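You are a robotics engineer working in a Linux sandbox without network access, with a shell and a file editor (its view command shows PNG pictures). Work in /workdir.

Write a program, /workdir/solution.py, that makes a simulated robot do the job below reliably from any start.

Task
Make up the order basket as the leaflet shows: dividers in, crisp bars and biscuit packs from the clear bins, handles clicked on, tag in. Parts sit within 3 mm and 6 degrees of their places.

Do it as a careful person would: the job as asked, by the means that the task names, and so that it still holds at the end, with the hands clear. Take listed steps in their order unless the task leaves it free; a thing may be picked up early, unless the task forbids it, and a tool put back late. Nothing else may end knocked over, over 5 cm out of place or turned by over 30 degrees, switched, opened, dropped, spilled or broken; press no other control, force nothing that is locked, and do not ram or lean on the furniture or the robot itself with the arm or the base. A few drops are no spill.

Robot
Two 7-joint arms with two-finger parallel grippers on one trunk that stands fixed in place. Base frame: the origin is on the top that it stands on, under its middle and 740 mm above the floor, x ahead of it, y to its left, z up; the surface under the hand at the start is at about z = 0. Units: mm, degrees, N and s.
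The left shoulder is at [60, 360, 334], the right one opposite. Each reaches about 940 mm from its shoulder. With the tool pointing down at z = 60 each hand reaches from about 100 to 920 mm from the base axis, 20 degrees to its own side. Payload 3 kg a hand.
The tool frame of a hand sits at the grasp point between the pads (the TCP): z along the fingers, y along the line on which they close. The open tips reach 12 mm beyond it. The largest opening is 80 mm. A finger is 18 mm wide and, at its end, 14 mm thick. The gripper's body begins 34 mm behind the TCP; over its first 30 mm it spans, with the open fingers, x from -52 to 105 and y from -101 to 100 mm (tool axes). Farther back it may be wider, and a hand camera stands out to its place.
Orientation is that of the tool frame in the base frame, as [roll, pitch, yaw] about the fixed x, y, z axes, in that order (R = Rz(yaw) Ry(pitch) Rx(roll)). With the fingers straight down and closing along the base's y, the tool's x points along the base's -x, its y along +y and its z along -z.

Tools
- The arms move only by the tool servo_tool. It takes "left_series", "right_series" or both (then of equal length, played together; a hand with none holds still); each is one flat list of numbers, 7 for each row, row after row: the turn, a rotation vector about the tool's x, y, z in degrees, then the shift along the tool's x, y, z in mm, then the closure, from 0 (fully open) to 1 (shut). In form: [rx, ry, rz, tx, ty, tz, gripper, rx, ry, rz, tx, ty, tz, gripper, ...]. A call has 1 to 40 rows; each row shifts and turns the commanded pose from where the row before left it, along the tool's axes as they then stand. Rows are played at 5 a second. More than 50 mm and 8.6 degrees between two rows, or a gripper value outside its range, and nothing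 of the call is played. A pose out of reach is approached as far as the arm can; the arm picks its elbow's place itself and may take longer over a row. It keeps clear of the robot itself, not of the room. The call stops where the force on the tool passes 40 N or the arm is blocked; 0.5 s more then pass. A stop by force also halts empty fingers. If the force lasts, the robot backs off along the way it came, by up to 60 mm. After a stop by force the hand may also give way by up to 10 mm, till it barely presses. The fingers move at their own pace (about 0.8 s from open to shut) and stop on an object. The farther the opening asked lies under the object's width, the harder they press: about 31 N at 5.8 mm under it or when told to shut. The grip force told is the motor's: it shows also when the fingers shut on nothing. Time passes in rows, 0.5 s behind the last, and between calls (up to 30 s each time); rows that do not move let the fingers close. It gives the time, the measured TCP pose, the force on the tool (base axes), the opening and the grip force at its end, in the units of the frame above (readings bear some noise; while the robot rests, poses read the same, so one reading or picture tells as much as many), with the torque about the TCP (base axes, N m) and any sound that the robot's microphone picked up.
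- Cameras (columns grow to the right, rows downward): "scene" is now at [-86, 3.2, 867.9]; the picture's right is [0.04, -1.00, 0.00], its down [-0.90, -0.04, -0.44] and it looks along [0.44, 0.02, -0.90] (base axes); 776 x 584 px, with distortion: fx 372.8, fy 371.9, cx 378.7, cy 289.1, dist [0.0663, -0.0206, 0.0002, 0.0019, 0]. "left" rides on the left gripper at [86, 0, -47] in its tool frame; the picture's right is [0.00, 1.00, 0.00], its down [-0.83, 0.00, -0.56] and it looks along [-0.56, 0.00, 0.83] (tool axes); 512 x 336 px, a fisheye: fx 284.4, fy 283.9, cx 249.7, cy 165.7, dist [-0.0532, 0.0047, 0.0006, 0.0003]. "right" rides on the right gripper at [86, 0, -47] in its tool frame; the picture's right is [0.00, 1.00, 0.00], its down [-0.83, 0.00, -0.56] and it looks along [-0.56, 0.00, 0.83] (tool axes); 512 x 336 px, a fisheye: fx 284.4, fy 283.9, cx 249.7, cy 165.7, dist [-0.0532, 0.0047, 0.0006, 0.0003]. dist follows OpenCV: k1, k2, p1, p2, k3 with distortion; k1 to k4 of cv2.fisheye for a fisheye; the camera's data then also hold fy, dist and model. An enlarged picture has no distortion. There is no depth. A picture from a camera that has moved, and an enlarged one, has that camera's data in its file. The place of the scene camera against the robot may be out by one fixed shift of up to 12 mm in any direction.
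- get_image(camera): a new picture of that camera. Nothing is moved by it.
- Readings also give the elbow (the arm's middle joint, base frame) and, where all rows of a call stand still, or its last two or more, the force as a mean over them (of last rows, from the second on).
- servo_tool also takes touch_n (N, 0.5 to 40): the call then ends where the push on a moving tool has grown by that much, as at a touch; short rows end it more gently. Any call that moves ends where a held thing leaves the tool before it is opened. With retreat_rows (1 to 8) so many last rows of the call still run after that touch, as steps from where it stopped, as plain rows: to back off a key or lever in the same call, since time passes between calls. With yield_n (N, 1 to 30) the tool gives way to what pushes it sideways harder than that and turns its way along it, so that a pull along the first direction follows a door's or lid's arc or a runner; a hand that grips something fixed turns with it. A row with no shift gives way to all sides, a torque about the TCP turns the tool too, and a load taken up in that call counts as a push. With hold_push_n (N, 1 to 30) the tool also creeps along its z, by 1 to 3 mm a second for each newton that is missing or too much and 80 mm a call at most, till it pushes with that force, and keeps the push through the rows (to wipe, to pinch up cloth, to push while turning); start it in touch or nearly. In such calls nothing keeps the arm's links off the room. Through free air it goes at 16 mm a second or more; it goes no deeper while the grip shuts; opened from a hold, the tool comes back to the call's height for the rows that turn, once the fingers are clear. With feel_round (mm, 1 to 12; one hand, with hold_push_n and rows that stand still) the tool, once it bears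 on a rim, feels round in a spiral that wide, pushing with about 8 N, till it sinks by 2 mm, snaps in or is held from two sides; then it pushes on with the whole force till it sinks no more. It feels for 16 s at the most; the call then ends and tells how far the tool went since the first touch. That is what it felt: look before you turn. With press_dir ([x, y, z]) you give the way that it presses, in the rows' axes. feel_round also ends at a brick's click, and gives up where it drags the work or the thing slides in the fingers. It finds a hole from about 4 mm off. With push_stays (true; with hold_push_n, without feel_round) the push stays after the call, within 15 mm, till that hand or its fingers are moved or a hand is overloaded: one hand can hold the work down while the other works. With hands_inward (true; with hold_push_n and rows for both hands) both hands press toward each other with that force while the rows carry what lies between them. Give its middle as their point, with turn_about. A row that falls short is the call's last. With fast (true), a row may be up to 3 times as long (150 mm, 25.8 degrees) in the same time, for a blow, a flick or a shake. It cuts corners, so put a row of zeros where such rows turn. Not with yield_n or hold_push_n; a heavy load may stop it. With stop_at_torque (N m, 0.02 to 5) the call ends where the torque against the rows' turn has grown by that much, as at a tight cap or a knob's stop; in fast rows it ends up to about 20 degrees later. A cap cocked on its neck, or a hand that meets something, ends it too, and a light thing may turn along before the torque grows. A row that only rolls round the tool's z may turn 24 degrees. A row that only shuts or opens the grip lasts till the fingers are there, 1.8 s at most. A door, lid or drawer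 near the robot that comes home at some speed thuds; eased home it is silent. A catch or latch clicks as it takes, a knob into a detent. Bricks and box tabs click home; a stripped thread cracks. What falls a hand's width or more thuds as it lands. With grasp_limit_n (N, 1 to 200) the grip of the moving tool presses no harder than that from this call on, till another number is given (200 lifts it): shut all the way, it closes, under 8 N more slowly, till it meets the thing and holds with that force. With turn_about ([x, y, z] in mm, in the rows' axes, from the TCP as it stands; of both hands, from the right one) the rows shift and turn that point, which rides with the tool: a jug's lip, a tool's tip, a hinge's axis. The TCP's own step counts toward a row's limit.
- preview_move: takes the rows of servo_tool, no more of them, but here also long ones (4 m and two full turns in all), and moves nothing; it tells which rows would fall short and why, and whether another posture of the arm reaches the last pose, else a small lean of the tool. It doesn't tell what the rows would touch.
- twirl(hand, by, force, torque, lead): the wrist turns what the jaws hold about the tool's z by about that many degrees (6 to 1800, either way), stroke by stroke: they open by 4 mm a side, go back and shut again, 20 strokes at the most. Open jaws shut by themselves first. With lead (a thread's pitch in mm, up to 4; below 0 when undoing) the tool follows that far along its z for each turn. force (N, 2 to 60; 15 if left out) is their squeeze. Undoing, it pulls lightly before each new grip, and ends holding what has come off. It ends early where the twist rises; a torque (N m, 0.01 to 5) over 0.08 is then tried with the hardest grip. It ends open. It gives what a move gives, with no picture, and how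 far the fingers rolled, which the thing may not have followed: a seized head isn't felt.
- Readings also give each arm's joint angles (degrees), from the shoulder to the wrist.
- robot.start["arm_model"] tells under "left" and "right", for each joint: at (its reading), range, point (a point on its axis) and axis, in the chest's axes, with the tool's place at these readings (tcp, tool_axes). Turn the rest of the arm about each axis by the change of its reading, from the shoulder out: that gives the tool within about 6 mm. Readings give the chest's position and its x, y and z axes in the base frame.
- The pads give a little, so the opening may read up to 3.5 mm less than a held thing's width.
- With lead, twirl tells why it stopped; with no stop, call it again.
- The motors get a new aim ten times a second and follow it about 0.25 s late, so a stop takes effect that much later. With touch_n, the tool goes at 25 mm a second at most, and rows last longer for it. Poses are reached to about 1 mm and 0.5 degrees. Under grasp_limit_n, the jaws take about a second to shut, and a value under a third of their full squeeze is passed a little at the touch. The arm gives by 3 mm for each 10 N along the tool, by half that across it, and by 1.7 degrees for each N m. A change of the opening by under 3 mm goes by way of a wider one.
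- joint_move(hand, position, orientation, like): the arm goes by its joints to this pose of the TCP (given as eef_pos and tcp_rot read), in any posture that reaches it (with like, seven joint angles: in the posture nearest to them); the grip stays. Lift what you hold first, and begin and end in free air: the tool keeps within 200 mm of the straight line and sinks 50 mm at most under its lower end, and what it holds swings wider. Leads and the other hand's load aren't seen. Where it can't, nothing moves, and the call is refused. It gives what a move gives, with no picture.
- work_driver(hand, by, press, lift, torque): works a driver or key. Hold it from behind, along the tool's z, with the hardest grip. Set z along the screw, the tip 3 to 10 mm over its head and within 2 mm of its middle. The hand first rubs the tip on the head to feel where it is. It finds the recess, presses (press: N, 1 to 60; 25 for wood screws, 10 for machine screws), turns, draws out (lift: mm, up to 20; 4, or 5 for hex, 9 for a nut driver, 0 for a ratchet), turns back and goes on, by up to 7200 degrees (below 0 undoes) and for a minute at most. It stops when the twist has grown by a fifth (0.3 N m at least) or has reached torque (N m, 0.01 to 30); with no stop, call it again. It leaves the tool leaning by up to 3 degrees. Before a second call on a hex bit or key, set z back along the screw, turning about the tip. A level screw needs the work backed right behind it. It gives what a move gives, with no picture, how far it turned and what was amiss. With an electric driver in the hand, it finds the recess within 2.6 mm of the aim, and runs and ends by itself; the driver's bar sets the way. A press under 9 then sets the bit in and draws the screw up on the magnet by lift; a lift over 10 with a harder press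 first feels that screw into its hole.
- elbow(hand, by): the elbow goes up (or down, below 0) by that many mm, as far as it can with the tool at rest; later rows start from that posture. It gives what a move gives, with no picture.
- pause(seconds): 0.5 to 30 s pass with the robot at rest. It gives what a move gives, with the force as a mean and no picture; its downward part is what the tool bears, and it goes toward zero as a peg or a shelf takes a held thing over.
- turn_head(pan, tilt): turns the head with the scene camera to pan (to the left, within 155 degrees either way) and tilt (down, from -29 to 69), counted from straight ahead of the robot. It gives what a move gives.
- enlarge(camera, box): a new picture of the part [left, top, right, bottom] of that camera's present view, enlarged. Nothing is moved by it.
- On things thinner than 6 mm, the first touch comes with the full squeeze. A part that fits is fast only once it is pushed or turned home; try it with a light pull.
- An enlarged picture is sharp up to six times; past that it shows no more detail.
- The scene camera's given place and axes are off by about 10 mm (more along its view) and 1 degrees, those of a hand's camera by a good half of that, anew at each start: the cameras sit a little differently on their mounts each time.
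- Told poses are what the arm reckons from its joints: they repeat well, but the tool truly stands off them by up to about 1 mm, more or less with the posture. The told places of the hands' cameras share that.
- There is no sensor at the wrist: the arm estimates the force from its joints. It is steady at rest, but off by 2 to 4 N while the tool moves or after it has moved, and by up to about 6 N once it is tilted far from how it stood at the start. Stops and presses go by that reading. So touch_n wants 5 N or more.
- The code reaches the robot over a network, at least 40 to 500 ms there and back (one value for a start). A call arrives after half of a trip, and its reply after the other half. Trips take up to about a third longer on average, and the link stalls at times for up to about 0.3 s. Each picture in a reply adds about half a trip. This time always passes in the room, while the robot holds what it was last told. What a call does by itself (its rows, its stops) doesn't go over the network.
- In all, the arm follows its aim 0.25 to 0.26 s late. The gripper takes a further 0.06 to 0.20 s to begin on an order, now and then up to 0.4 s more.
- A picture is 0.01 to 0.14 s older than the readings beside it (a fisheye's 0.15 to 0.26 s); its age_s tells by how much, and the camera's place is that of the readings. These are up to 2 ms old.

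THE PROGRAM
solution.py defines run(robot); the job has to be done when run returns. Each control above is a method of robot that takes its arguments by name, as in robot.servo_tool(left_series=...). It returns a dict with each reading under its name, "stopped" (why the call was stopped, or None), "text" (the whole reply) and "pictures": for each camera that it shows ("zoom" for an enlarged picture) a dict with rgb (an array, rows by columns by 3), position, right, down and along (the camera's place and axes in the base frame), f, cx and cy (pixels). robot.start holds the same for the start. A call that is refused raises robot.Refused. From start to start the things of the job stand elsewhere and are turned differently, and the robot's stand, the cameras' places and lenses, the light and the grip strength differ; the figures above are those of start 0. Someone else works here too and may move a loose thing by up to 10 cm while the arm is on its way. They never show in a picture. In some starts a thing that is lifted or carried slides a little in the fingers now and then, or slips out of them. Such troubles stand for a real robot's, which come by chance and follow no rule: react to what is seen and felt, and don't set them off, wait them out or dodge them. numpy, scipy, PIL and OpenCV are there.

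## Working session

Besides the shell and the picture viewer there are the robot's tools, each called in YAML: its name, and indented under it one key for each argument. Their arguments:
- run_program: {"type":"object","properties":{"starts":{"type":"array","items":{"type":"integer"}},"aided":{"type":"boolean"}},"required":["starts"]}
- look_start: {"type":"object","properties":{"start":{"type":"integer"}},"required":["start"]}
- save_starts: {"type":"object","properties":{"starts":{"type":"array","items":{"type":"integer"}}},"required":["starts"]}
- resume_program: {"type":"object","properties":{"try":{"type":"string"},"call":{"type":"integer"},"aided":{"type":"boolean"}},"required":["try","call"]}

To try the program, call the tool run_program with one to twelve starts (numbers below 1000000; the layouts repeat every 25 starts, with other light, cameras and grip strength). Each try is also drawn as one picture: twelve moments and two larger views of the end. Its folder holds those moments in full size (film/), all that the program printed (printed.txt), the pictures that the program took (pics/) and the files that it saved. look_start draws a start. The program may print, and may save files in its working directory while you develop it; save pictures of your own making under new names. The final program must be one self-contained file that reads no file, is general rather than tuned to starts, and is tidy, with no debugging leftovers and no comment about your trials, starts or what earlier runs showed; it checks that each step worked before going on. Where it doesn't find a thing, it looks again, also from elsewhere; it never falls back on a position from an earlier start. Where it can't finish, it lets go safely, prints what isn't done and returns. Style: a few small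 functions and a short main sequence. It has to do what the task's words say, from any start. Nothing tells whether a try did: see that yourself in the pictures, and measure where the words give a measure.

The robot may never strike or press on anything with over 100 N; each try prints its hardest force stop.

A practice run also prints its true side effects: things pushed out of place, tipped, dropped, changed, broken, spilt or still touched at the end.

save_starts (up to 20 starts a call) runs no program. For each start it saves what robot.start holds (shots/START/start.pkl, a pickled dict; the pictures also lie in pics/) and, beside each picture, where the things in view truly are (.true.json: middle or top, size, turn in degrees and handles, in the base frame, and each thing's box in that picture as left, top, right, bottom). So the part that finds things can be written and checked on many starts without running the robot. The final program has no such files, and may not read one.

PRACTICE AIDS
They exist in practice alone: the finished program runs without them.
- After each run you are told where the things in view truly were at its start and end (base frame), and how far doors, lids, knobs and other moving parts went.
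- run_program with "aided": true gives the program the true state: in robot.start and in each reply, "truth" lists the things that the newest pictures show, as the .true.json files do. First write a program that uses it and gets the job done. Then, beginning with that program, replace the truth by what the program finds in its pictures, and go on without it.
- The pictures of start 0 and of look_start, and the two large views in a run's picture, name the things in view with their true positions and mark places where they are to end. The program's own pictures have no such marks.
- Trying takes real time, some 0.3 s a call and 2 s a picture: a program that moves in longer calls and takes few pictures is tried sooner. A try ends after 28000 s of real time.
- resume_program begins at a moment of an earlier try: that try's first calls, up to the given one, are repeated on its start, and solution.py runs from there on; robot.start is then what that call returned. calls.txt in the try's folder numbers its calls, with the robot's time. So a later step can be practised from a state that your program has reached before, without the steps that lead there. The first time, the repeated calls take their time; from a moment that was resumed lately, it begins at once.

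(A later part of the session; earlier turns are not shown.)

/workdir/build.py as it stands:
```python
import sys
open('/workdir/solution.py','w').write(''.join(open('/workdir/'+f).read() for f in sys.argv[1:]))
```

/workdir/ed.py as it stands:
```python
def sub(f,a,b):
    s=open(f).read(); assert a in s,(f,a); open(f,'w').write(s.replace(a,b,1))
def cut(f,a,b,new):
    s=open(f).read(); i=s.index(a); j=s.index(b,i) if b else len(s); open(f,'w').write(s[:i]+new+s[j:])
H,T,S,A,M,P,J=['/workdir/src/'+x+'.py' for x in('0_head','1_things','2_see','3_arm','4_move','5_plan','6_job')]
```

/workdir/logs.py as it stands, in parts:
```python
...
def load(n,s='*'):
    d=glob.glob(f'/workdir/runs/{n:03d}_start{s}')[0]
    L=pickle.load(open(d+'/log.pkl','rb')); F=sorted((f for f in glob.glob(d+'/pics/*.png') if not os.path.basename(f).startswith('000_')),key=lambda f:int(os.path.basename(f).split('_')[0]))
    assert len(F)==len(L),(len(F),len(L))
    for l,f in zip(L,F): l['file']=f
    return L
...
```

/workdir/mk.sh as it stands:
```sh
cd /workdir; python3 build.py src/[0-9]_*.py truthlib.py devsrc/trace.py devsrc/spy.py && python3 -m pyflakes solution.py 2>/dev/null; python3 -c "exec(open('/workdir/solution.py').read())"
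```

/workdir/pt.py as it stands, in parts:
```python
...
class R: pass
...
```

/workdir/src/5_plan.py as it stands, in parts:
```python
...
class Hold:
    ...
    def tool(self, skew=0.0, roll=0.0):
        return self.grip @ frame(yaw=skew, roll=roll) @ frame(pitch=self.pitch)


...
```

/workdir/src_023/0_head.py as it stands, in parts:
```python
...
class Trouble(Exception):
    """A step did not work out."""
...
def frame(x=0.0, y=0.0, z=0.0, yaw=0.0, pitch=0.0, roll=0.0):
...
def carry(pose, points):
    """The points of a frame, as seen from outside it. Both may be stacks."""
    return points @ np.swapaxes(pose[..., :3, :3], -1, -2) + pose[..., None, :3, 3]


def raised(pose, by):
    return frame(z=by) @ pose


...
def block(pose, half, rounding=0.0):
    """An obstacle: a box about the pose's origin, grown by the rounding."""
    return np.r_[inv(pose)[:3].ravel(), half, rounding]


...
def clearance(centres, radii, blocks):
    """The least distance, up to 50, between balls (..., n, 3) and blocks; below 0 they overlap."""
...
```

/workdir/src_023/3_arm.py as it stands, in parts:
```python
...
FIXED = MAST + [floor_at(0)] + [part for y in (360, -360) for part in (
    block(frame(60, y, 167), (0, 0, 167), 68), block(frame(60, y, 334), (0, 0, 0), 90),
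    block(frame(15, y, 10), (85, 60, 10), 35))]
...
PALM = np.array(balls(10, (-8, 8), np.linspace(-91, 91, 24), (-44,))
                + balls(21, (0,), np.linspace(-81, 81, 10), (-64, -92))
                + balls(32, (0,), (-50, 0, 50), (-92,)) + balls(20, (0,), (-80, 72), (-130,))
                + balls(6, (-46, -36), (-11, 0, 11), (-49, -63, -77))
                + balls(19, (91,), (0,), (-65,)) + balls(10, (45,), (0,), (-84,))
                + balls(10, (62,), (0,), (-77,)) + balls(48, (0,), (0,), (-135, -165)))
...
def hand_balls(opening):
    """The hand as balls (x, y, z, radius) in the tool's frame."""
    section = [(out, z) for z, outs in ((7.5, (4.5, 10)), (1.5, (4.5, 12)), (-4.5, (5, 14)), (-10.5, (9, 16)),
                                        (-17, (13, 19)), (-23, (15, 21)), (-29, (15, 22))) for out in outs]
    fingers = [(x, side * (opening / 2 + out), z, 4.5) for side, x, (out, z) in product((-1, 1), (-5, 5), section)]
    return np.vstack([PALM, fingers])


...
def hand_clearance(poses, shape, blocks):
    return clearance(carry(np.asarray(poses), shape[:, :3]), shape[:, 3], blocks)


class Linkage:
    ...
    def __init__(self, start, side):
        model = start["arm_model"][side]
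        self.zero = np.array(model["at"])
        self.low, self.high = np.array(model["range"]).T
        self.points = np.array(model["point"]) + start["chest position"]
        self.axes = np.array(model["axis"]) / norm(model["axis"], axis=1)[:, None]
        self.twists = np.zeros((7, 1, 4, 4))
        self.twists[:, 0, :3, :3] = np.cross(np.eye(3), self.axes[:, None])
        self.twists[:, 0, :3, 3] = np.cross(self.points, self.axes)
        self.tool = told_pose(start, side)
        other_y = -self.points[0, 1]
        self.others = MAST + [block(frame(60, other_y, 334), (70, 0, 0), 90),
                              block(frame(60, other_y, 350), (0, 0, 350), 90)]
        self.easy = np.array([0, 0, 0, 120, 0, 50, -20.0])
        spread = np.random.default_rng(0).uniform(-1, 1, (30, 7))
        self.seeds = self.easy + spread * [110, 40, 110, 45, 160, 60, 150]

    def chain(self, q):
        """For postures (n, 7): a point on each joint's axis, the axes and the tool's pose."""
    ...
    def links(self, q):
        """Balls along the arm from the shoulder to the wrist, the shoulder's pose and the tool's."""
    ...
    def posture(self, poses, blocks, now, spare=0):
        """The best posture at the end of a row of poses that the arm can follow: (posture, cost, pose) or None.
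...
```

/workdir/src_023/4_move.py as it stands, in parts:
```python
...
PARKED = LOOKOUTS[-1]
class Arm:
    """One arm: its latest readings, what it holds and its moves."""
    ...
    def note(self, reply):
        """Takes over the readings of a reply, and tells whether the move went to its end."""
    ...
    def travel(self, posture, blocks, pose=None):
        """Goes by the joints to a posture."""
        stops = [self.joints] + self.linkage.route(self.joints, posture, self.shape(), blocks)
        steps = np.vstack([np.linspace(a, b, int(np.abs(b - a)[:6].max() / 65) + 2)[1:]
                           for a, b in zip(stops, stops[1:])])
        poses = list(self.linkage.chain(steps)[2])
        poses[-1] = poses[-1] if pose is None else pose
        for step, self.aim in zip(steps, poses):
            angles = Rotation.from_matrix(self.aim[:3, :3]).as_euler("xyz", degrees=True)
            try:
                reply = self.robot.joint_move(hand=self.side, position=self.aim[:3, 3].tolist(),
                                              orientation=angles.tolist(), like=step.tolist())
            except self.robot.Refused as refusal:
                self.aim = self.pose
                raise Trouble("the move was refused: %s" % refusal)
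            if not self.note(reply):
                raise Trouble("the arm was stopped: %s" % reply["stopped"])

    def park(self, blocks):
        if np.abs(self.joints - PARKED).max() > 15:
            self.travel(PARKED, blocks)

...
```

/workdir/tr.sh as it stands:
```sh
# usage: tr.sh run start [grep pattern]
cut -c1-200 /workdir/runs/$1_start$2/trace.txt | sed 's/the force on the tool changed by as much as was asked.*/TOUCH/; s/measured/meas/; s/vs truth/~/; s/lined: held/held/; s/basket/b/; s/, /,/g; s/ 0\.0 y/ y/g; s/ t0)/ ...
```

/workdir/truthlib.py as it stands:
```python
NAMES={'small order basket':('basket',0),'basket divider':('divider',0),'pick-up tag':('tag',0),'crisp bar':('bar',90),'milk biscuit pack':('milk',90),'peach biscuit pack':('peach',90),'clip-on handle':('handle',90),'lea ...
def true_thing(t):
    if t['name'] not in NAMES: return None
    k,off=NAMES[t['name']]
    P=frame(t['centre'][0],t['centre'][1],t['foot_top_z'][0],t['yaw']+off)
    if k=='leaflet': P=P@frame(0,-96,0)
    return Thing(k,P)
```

```bash
cd /workdir; sleep 120; cat o1.txt o2.txt
```

```text
== 0 56s 
  bar [333. 496.] l 5.8/1.9 [-45.  30.] 0 30 (0, 0, 0) -> [-0. 14.] l 3.6/0.5 [-45.  27.] 15 30 (0, 0, 0) draw l 0.3
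     stays milk [95.  9.] l 11.5/0.5 [ 0. 23.] -30 73 (0, 0, 0) None
== 1 56s 
  bar [396. 626.] l 6.4/0.0 [20. 32.] 0 30 (180, 15, 0) -> [-0. 26.] l 3.6/0.0 [45. 27.] 0 30 (0, 0, 0) draw l 0.0
  bar [297. 402.] l 6.7/1.9 [-45.  30.] 15 30 (180, 0, 0) -> [-0. 14.] l 3.7/0.0 [-45.  27.] 15 30 (180, 0, 0) draw r 1.2
== 2 52s 
  bar [269. 168.] r 8.2/1.9 [-45.  27.] 15 30 (0, 0, -10) -> [ 0. 26.] l 3.3/0.0 [-45.  27.] 15 30 (180, 0, 0) draw r 0.0
  milk [ 354. -467.] r 8.2/1.2 [ 0. 37.] 15 47 (180, 0, 0) -> [ 36. -26.] r 5.8/0.0 [ 0. 34.] 0 47 (180, 0, 0) draw r 0.1
== 3 61s 
     stays bar [ 311. -121.] r 8.0/0.5 [45. 27.] 15 30 (180, 0, 10) r 6.4/0.7 [20. 32.] 0 30 (180, 0, 0)
== 4 66s 
     stays bar [143. -19.] r 6.0/0.0 [-45.  27.] 15 30 (0, 0, 10) None
  bar [331. 427.] l 7.7/1.8 [-20.  35.] 15 30 (0, 0, 0) -> [ 0. 14.] l 3.1/0.0 [-45.  27.] 15 30 (0, 0, 0) draw l 1.0
== 5 83s 
  bar [308. 170.] r 5.4/1.0 [20. 35.] 0 30 (0, 0, 0) -> [  0. -26.] r 3.2/0.0 [45. 27.] 0 30 (0, 0, 0) draw r 0.0
  milk [ 252. -384.] l 14.4/1.9 [ 0. 34.] 30 47 (0, 0, -20) -> [-0. 26.] l 8.5/0.2 [ 0. 30.] 30 47 (0, 0, 0) draw l 2.9
== 6 118s 
  bar [240. 531.] l 7.6/1.9 [-45.  30.] 15 30 (0, 0, 0) -> [ 0. 14.] l 4.8/0.0 [-45.  27.] 15 30 (0, 0, 0) draw l 1.3
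  bar [289. 387.] r 18.4/2.0 [20. 35.] -30 30 (0, -30, 20) -> [  0. -26.] r 5.7/0.0 [-20.  28.] 30 30 (180, 0, 0) draw r 1.6
     stays milk [332.  43.] r 7.8/0.4 [ 0. 34.] 0 47 (0, 0, -10) None
  milk [ 319. -178.] r 14.3/1.5 [ 0. 34.] 15 47 (180, 0, 20) -> [-18.  26.] r 6.9/0.0 [ 0. 34.] 15 47 (180, 0, 0) draw l 0.0
== 7 64s 
  bar [343. 407.] l 6.6/2.0 [-20.  32.] 15 30 (180, 0, 0) -> [ -0. -14.] l 3.2/0.0 [-45.  27.] 15 30 (180, 0, 0) draw l 0.6
== 8 82s 
     stays milk [  85. -199.] l 7.5/0.0 [ 0. 30.] 15 47 (0, -15, 0) l 5.7/0.0 [ 0. 30.] 15 47 (0, 0, 0)
  milk [ 263. -478.] r 10.9/1.7 [ 0. 37.] 30 47 (180, 0, 0) -> [ 18. -14.] r 8.0/0.9 [ 0. 34.] 30 47 (180, 0, 0) draw r 2.0
     stays peach [ 353. -534.] r 9.8/0.0 [ 0. 23.] 30 73 (180, 0, 0) r 9.2/0.0 [ 0. 30.] 15 47 (180, 0, 0)
== 9 50s 
  milk [ 552. -594.] r 7.6/0.0 [ 0. 23.] 0 73 (0, 0, 0) -> [ 0. 26.] r 4.1/0.0 [ 0. 30.] 0 47 (0, 0, 0) draw r 0.0
== 12 54s 
  bar [326. 352.] r 5.9/1.3 [20. 35.] 0 30 (180, 0, 0) -> [ 0. 14.] r 3.3/0.0 [-45.  27.] 0 30 (0, 0, 0) draw r 0.0
     stays bar [323. 163.] r 7.4/1.6 [45. 30.] 0 30 (0, 0, 10) None
== 13 57s 
  bar [ 324. -124.] r 10.0/1.5 [45. 27.] 15 30 (0, 0, 10) -> [ -0. -26.] r 6.2/0.1 [45. 27.] 15 30 (0, 0, 0) draw r 0.0
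== 14 52s 
     stays milk [ 530. -423.] r 5.9/0.0 [ 0. 30.] 0 47 (0, 15, 0) r 4.3/0.3 [ 0. 30.] 0 47 (0, 0, 0)
     stays peach [ 178. -483.] r 17.0/1.4 [ 0. 30.] 45 47 (0, 30, 0) r 16.9/1.0 [ 0. 34.] 45 47 (0, 30, 0)
== 15 82s 
  bar [ 274. -261.] r 9.0/2.0 [-45.  27.] 15 30 (0, 0, 10) -> [  0. -26.] r 4.5/0.0 [-45.  27.] 15 30 (0, 0, 0) draw r 1.6
  milk [ 293. -807.] r 19.5/1.9 [ 0. 34.] 45 47 (180, 0, 20) -> [36. 26.] r 13.4/1.5 [ 0. 30.] 45 47 (0, 0, 0) draw r 0.0
== 16 63s 
     stays bar [  37. -164.] r 18.1/0.0 [ 0. 32.] 30 30 (0, 15, -20) None
     stays peach [ 256. -768.] r 9.7/0.0 [ 0. 23.] 15 73 (0, 0, 0) r 7.8/0.0 [ 0. 30.] 45 47 (180, 0, 0)
     stays peach [   4. -511.] r 11.2/0.0 [ 0. 23.] 45 73 (0, 0, 0) r 10.7/0.0 [ 0. 23.] 45 73 (0, 0, 0)
== 17 72s 
  bar [285. -91.] r 7.4/1.3 [20. 32.] 0 30 (180, 0, 0) -> [-0. 26.] r 5.3/0.0 [45. 27.] 15 30 (0, 0, 0) draw r 0.0
  peach [ 139. -516.] r 12.6/1.5 [ 0. 34.] 45 47 (180, 0, -10) -> [ 36. -26.] r 8.9/0.6 [ 0. 30.] 30 47 (180, 0, 0) draw r 0.8
== 18 57s 
     stays bar [ 106. -174.] r 10.8/0.7 [-45.  27.] 15 30 (0, 0, -20) None
     stays peach [ 580. -672.] r 6.4/0.0 [ 0. 30.] 0 47 (0, 15, 0) r 4.6/0.0 [ 0. 30.] 0 47 (0, 0, 0)
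  peach [ 304. -761.] r 8.3/2.0 [ 0. 34.] 0 47 (180, 0, 0) -> [-0. 14.] r 5.9/0.0 [ 0. 30.] 0 47 (180, 0, 0) draw r 0.0
== 19 41s 
  bar [ 338. -223.] r 7.6/1.0 [-20.  35.] 0 30 (0, 0, 0) -> [ -0. -14.] r 4.0/0.9 [-45.  27.] 15 30 (0, 0, 0) draw r 0.3
  milk [ 355. -768.] r 13.4/1.4 [ 0. 34.] 0 47 (180, 0, -20) -> [-18. -26.] r 6.9/0.0 [ 0. 34.] 0 47 (180, 0, 0) draw r 0.0
== 20 71s 
  bar [530. 193.] l 6.7/1.6 [-45.  27.] 15 30 (180, -15, 0) -> [-36.  26.] l 3.5/0.0 [45. 27.] 0 30 (180, 0, 0) draw r 0.0
  milk [ 241. -391.] r 9.7/1.5 [ 0. 34.] 45 47 (180, 0, 0) -> [ 18. -14.] r 7.7/0.0 [ 0. 30.] 30 47 (180, 0, 0) draw l 2.1
     stays peach [ 528. -291.] l 7.5/0.6 [ 0. 30.] 0 47 (180, 0, -10) l 6.4/0.0 [ 0. 30.] 15 47 (0, 0, 0)
== 21 81s 
  bar [ 208. -205.] r 10.8/2.0 [-45.  30.] 15 30 (0, 0, 10) -> [  0. -26.] r 5.5/0.0 [-45.  27.] 15 30 (0, 0, 0) draw r 2.0
     stays milk [ 168. -668.] r 10.4/0.0 [ 0. 23.] 30 73 (0, 0, 0) r 10.4/0.0 [ 0. 23.] 30 73 (0, 0, 0)
  peach [ 349. -990.] r 7.9/1.0 [ 0. 30.] 0 47 (180, 15, 0) -> [ 18. -26.] r 4.9/0.0 [ 0. 30.] 0 47 (180, 0, 0) draw r 0.0
== 22 49s 
  peach [ 310. -333.] l 9.1/0.0 [ 0. 23.] 15 73 (0, 0, 0) -> [ 0. 26.] l 5.9/0.0 [ 0. 30.] 15 47 (0, 0, 0) draw l 0.0
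```

```bash
cd /workdir; tail -4 o1.txt; grep -h -E "REFUSED|would meet|out of reach" runs/023_*/trace.txt | cut -c1-420
```

```text
  milk [ 263. -478.] r 10.9/1.7 [ 0. 37.] 30 47 (180, 0, 0) -> [ 18. -14.] r 8.0/0.9 [ 0. 34.] 30 47 (180, 0, 0) draw r 2.0
     stays peach [ 353. -534.] r 9.8/0.0 [ 0. 23.] 30 73 (180, 0, 0) r 9.2/0.0 [ 0. 30.] 15 47 (180, 0, 0)
== 9 50s 
  milk [ 552. -594.] r 7.6/0.0 [ 0. 23.] 0 73 (0, 0, 0) -> [ 0. 26.] r 4.1/0.0 [ 0. 30.] 0 47 (0, 0, 0) draw r 0.0
   REFUSED joint_move {'hand': '', 'position': [300.2, -37.3, 159.4], 'orientation': [-152.6, -11.7, -41.0], 'like': [31.2, -5.8, 14.1, 158.0, -94.7, 7.4, -3.3]} from [39.4, 1.8, 19.4, 164.8, -136.8, -24.7, 67.0] it found no way there; nothing moved
   [255 servo_tool t=583] {'right hand out of reach, approached as far as the arm can': 'row 4 (row 4: joint 5, 6 at its end (1 is at the shoulder); short by 11.0 mm and 0.0 degrees)'}
   REFUSED joint_move {'hand': '', 'position': [317.0, 12.0, 225.7], 'orientation': [-140.1, -7.1, -41.4], 'like': [76.0, -10.6, -28.7, 151.9, -109.1, 9.2, 10.7]} from [110.5, -13.9, -40.4, 160.0, -163.5, -32.9, 106.3] it found no way there; nothing moved
   [257 servo_tool t=584] {'right hand out of reach, approached as far as the arm can': 'row 1 (row 1: joint 5, 6 at its end (1 is at the shoulder); short by 17.0 mm and 0.0 degrees)'}
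   [355 servo_tool t=846] {'left hand out of reach, approached as far as the arm can': "row 2 (row 2: the arm would meet the robot's body; short by 18.0 mm and 0.0 degrees)"}
Step 6: the arm was stopped: out of reach
   [356 servo_tool t=849] {'stopped': 'stopped in row 6 (left hand): the arm was blocked (arm near the other arm)', 'left hand out of reach, approached as far as the arm can': 'row 6 (row 6: the arm would meet the other arm; short by 19.0 mm and 0.0 degrees)'}
   REFUSED joint_move {'hand': '', 'position': [117.5, -204.4, 230.0], 'orientation': [180.0, 0.0, 58.2], 'like': [70.3, 10.6, 14.3, 121.4, -3.4, 48.4, -35.3]} from [34.9, 5.4, 18.6, 112.6, -6.0, 63.1, -21.3] it found no way there; nothing moved
   [350 servo_tool t=775] {'left hand out of reach, approached as far as the arm can': "row 2 (row 2: the arm would meet the robot's body; short by 26.0 mm and 0.0 degrees)"}
Step 9: the arm was stopped: out of reach
   [351 servo_tool t=777] {'left hand out of reach, approached as far as the arm can': 'row 4 (row 4: the arm would meet the other arm; short by 9.0 mm and 0.0 degrees)'}
   REFUSED joint_move {'hand': '', 'position': [497.4, -136.5, 817.5], 'orientation': [157.5, -51.8, 0.3], 'like': [21.6, 13.7, 43.8, 52.7, -38.5, 68.9, -132.7]} from [-23.6, -12.6, -10.7, 61.0, -21.7, 103.9, -17.6] it found no way there; nothing moved
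```

```bash
cd /workdir; grep -n -E "would meet" runs/023_*/trace.txt | cut -c1-60; sh tr.sh 023 116 | sed -n '/^\[34[0-9]/,/^\[39[0-9]/p' | head -30; grep -E "^ *(35[0-9]|34[0-9])[ .:]" runs/023_start116/calls.txt | cut -c1-250 | head -14; python3 - <<'E'
import pickle
s=pickle.load(open('/workdir/shots/0/start.pkl','rb')); print(s['arm_model']['right']['range'])
E
```

```text
runs/023_start116/trace.txt:112:   [355 servo_tool t=846] {'
runs/023_start116/trace.txt:114:   [356 servo_tool t=849] {'
runs/023_start131/trace.txt:118:   [350 servo_tool t=775] {'
runs/023_start131/trace.txt:120:   [351 servo_tool t=777] {'
[345 t=813]   meas bar True 1.00/0.87/0.84 [-0.5,1.1,-0.1] yaw -0.0 ~ (0.3 1.3 -0.1 y0.7) b 0.98/0.83/0.78 (-1.0 -0.4 y-0.2)
[345 t=813]   meas bar True 1.00/0.84/0.80 [1.1,-0.5,-0.0] yaw -0.5 ~ (-0.6 -0.7 -0.0 y0.2) b 0.98/0.83/0.78 (-1.0 -0.4 y-0.2)
[345 t=813]   meas bar True 1.00/0.75/0.73 [0.9,0.9,-0.1] yaw -0.2 ~ (-0.4 0.7 -0.1 y-1.4) b 0.98/0.83/0.78 (-1.0 -0.4 y-0.2)
[345 t=813]   meas bar True 1.00/0.73/0.71 [-2.8,0.2,-0.0] yaw 1.1 ~ (-0.3 -0.6 -0.0 y0.9) b 0.98/0.83/0.78 (-1.0 -0.4 y-0.2)
[347 t=816]   meas bar True 1.00/0.90/0.84 [-0.5,0.8,-0.3] yaw -0.6 ~ (1.1 2.8 -0.3 y0.3) b 0.86/0.89/0.80 (-2.8 0.5 y-0.0)
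[347 t=816]   meas bar True 1.00/0.85/0.84 [1.0,-0.7,0.0] yaw -0.2 ~ (0.5 0.9 y0.7) b 0.86/0.89/0.80 (-2.8 0.5 y-0.0)
[347 t=816]   meas bar True 1.00/0.69/0.66 [1.0,1.0,-0.1] yaw 0.4 ~ (0.6 2.6 -0.1 y-0.6) b 0.86/0.89/0.80 (-2.8 0.5 y-0.0)
[347 t=816]   meas bar True 1.00/0.86/0.83 [-2.2,0.1,-0.1] yaw 1.1 ~ (1.3 1.1 -0.1 y1.1) b 0.86/0.89/0.80 (-2.8 0.5 y-0.0)
[347 t=816]   inspected 2 [[-0.5,1.1,-0.0],[-0.5,0.8,-0.6]] true(-1.0 0.8 y-1)
[347 t=816]   inspected 3 [[1.1,-0.5,-0.5],[1.0,-0.7,-0.2]] true(1.0 1.2 y-1)
[347 t=816]   inspected 4 [[0.9,0.9,-0.2],[1.0,1.0,0.4]] true(1.0 1.2 y1)
[347 t=816]   inspected 5 [[-2.8,0.2,1.1],[-2.2,0.1,1.1]] true(-3.0 1.8 y0)
[354 t=845]   low hover 123.6 [24.0,66.0,63.0,93.0,-59.0,45.0,-198.0]
   [355 servo_tool t=846] {'left hand out of reach,approached as far as the arm can': "row 2 (row 2: the arm would meet the robot's body; short by 18.0 mm and 0.0 degrees)"}
Step 6: the arm was stopped: out of reach
   [356 servo_tool t=849] {'stopped': 'stopped in row 6 (left hand): the arm was blocked (arm near the other arm)','left hand out of reach,approached as far as the arm can': 'row 6 (row 6: the arm w
[364 t=866]   meas bar True 1.00/0.85/0.84 [-0.6,1.1,-0.2] yaw -0.3 ~ (0.1 1.6 -0.2 y0.5) b 0.98/0.82/0.76 (-1.3 -0.6 y-0.2)
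[364 t=866]   meas bar True 1.00/0.85/0.84 [1.1,-0.6,0.0] yaw -0.2 ~ (-0.7 -0.5 y0.5) b 0.98/0.82/0.76 (-1.3 -0.6 y-0.2)
[364 t=866]   meas bar True 1.00/0.73/0.69 [0.9,1.0,-0.0] yaw -0.1 ~ (-0.6 1.0 -0.0 y-1.4) b 0.98/0.82/0.76 (-1.3 -0.6 y-0.2)
[364 t=866]   meas bar True 1.00/0.79/0.78 [-2.8,0.3,-0.0] yaw 1.0 ~ (-0.4 -0.1 -0.0 y0.8) b 0.98/0.82/0.76 (-1.3 -0.6 y-0.2)
[366 t=868]   meas bar True 1.00/0.91/0.84 [-0.6,0.7,-0.3] yaw -0.8 ~ (0.6 0.9 -0.3 y-0.1) b 0.86/0.89/0.84 (-1.0 -0.0 y-0.3)
[366 t=868]   meas bar True 1.00/0.85/0.82 [1.1,-0.8,0.0] yaw -0.1 ~ (-0.2 -1.0 y0.6) b 0.86/0.89/0.84 (-1.0 -0.0 y-0.3)
[366 t=868]   meas bar True 1.00/0.70/0.67 [1.0,1.0,-0.1] yaw 0.1 ~ (0.0 0.7 -0.1 y-1.2) b 0.86/0.89/0.84 (-1.0 -0.0 y-0.3)
[366 t=868]   meas bar True 1.00/0.82/0.81 [-2.6,0.4,-0.1] yaw 1.3 ~ (0.3 -0.4 -0.1 y1.0) b 0.86/0.89/0.84 (-1.0 -0.0 y-0.3)
[366 t=868]   inspected 2 [[-0.6,1.1,-0.3],[-0.6,0.7,-0.8]] true(-1.0 0.8 y-1)
[366 t=868]   inspected 3 [[1.1,-0.6,-0.2],[1.1,-0.8,-0.1]] true(1.0 1.2 y-1)
[366 t=868]   inspected 4 [[0.9,1.0,-0.1],[1.0,1.0,0.1]] true(1.0 1.2 y1)
[366 t=868]   inspected 5 [[-2.8,0.3,1.0],[-2.6,0.4,1.3]] true(-3.0 1.8 y0)
[370 t=885]   low hover 122.9 [-52.0,-7.0,35.0,164.0,-144.0,-17.0,-72.0]
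[375 t=893]   drawn r [19.0,38.0] yaw 111 lean 10 dz 0.2
340 807.1 s joint_move
341 810.3 s joint_move
342 813.2 s joint_move
343 813.5 s get_image
344 815.9 s joint_move
345 816.1 s get_image
346 826.5 s servo_tool
347 829.1 s joint_move
348 831.7 s joint_move
349 835.4 s joint_move
350 838.7 s joint_move
351 842.7 s joint_move
352 845.2 s joint_move
353 846.4 s servo_tool
[[-164.0, 164.0], [-99.0, 99.0], [-164.0, 164.0], [6.0, 174.0], [-164.0, 164.0], [-33.0, 179.0], [-209.0, 119.0]]
```

```bash
cd /workdir; sh tr.sh 023 131 | sed -n '/^\[34[0-9]/,/^\[36[0-9]/p' | grep -v meas | head -8; cat > t35.py <<'E'
from pt import *
r=R(); r.start=pickle.load(open('shots/16/start.pkl','rb'))
A=Arm(r,'left'); B=Arm(r,'right')
for a,q in ((A,[24.0,66.0,63.0,93.0,-59.0,45.0,-198.0]),(B,PARKED),(A,PARKED)):
    p,ax,t=a.linkage.chain(np.array([q],float)); print(a.side,p[0][[1,2,3,4]].round().tolist(),t[0][:3,3].round(),t[0][:3,2])
E
python3 t35.py
```

```text
[345 t=756] PICK peach [117.5,-204.4] left cost 9.5 [0.0,34.0] 0 47 (180,0,0)
[348 t=774]   low hover 125.3 [67.0,22.0,17.0,123.0,-11.0,36.0,-60.0]
[349 t=774]   seen (-2.6 -0.5 2.0 y0.2)
   [350 servo_tool t=775] {'left hand out of reach,approached as far as the arm can': "row 2 (row 2: the arm would meet the robot's body; short by 26.0 mm and 0.0 degrees)"}
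Step 9: the arm was stopped: out of reach
   [351 servo_tool t=777] {'left hand out of reach,approached as far as the arm can': 'row 4 (row 4: the arm would meet the other arm; short by 9.0 mm and 0.0 degrees)'}
[351 t=777] PICK peach [116.0,-205.3] left cost 10.5 [0.0,37.0] 15 47 (0,0,0)
[357 t=800]   seen (0.5 -0.1 2.0 y-0.0)
left [[60.0, 360.0, 334.0], [324.0, 243.0, 463.0], [308.0, 169.0, 428.0], [285.0, -199.0, 293.0]] [ 236. -342.  127.] [-0.15 -0.3  -0.94]
right [[60.0, -360.0, 334.0], [60.0, -360.0, 650.0], [60.0, -442.0, 650.0], [60.0, -835.0, 665.0]] [  60. -800.  442.] [-0.    0.53 -0.85]
left [[60.0, 360.0, 334.0], [60.0, 360.0, 650.0], [60.0, 442.0, 650.0], [60.0, 835.0, 665.0]] [ 60. 800. 442.] [ 0.   -0.53 -0.85]
```

```bash
cd /workdir; cat >> t35.py <<'E'
for q in ([24.0,66.0,63.0,93.0,-59.0,45.0,-198.0],[67.0,22.0,17.0,123.0,-11.0,36.0,-60.0],[70.3, 10.6, 14.3, 121.4, -3.4, 48.4, -35.3]):
    K=A.linkage; q=np.array([q]); c,sw,tool=K.links(q)
    far=np.concatenate([c[:,5:],carry(tool,PALM[:,:3])],1); rad=np.r_[K.LINK_RADII[5:],PALM[:,3]]
    print(tool[0,:3,3].round(),'others',[clearance(far,rad,[b]).round().item() for b in K.others],'links',[clearance(c,K.LINK_RADII,[b]).round().item() for b in K.others],'fixed',[hand_clearance(tool,PALM,[b]).round().item() for b in FIXED])
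    for dz in (-30,-60): 
        t=raised(tool,dz); print('   ',dz,[hand_clearance(t,PALM,[b]).round().item() for b in K.others],[hand_clearance(t,hand_balls(57),[b]).round().item() for b in FIXED])
E
python3 t35.py | tail -9
```

```text
[ 236. -342.  127.] others [50.0, 50.0, 15.0, 22.0] links [50.0, 50.0, 15.0, 50.0] fixed [50.0, 50.0, 50.0, 50.0, 50.0, 50.0, 44.0, 50.0, 50.0]
    -30 [50.0, 50.0, 31.0, 22.0] [50.0, 50.0, 50.0, 50.0, 50.0, 50.0, 44.0, 50.0, 50.0]
    -60 [50.0, 50.0, 48.0, 22.0] [50.0, 50.0, 50.0, 50.0, 50.0, 50.0, 44.0, 50.0, 50.0]
[ 119. -208.  130.] others [50.0, 50.0, 8.0, 14.0] links [50.0, 50.0, 8.0, 18.0] fixed [50.0, 50.0, 50.0, 50.0, 50.0, 50.0, 36.0, 30.0, 50.0]
    -30 [50.0, 50.0, 28.0, 14.0] [50.0, 50.0, 50.0, 50.0, 50.0, 50.0, 36.0, 39.0, 50.0]
    -60 [50.0, 50.0, 44.0, 14.0] [50.0, 50.0, 50.0, 50.0, 50.0, 50.0, 36.0, 50.0, 38.0]
[ 117. -204.  229.] others [50.0, 50.0, 11.0, 21.0] links [50.0, 50.0, 41.0, 21.0] fixed [50.0, 50.0, 50.0, 50.0, 50.0, 50.0, 44.0, 26.0, 50.0]
    -30 [50.0, 50.0, 17.0, 22.0] [50.0, 50.0, 50.0, 50.0, 50.0, 50.0, 44.0, 28.0, 50.0]
    -60 [50.0, 50.0, 18.0, 22.0] [50.0, 50.0, 50.0, 50.0, 50.0, 50.0, 44.0, 28.0, 50.0]
```

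```bash
cd /workdir; kill -- -$(cat /tmp/bash_jobs.1000/b447eb10c2e4/pid) 2>/dev/null; tail -n +26 o1.txt; python3 - <<'E'
from ed import *
sub(A,'''(70, 0, 0), 90),
                              block(frame(60, other_y, 350), (0, 0, 350), 90)]''','''(70, 0, 0), 98),
                              block(frame(60, other_y, 350), (0, 0, 350), 104)]''')
cut(M,'''        poses = list(self.linkage.chain(steps)[2])''','    def park(','''        for step in steps[:-1]:
            self.swing(step)
        self.swing(posture, pose)

    def swing(self, posture, pose=None, halvings=2):
        """One move by the joints; if the robot finds no way for it, it is made in halves."""
        pose = self.linkage.chain(posture[None])[2][0] if pose is None else pose
        angles = Rotation.from_matrix(pose[:3, :3]).as_euler("xyz", degrees=True)
        try:
            reply = self.robot.joint_move(hand=self.side, position=pose[:3, 3].tolist(),
                                          orientation=angles.tolist(), like=posture.tolist())
        except self.robot.Refused as refusal:
            if not halvings:
                raise Trouble("the move was refused: %s" % refusal)
            self.swing((self.joints + posture) / 2, None, halvings - 1)
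            return self.swing(posture, pose, halvings - 1)
        self.aim = pose
        if not self.note(reply):
            raise Trouble("the arm was stopped: %s" % reply["stopped"])

''')
E
sh mk.sh
```

```text
     stays milk [  85. -199.] l 7.5/0.0 [ 0. 30.] 15 47 (0, -15, 0) l 5.7/0.0 [ 0. 30.] 15 47 (0, 0, 0)
  milk [ 263. -478.] r 10.9/1.7 [ 0. 37.] 30 47 (180, 0, 0) -> [ 18. -14.] r 8.0/0.9 [ 0. 34.] 30 47 (180, 0, 0) draw r 2.0
     stays peach [ 353. -534.] r 9.8/0.0 [ 0. 23.] 30 73 (180, 0, 0) r 9.2/0.0 [ 0. 30.] 15 47 (180, 0, 0)
== 9 50s 
  milk [ 552. -594.] r 7.6/0.0 [ 0. 23.] 0 73 (0, 0, 0) -> [ 0. 26.] r 4.1/0.0 [ 0. 30.] 0 47 (0, 0, 0) draw r 0.0
== 10 53s 
  bar [376. 621.] l 8.0/2.1 [-20.  32.] 0 30 (180, -15, 0) -> [-0. 26.] l 3.8/0.4 [-45.  30.] 0 30 (180, 0, 0) draw l 0.0
  peach [ 223. -330.] l 12.4/2.0 [ 0. 30.] 15 47 (180, 15, 10) -> [ 36. -26.] r 7.4/0.0 [ 0. 30.] 45 47 (180, 0, 0) draw l 2.0
```

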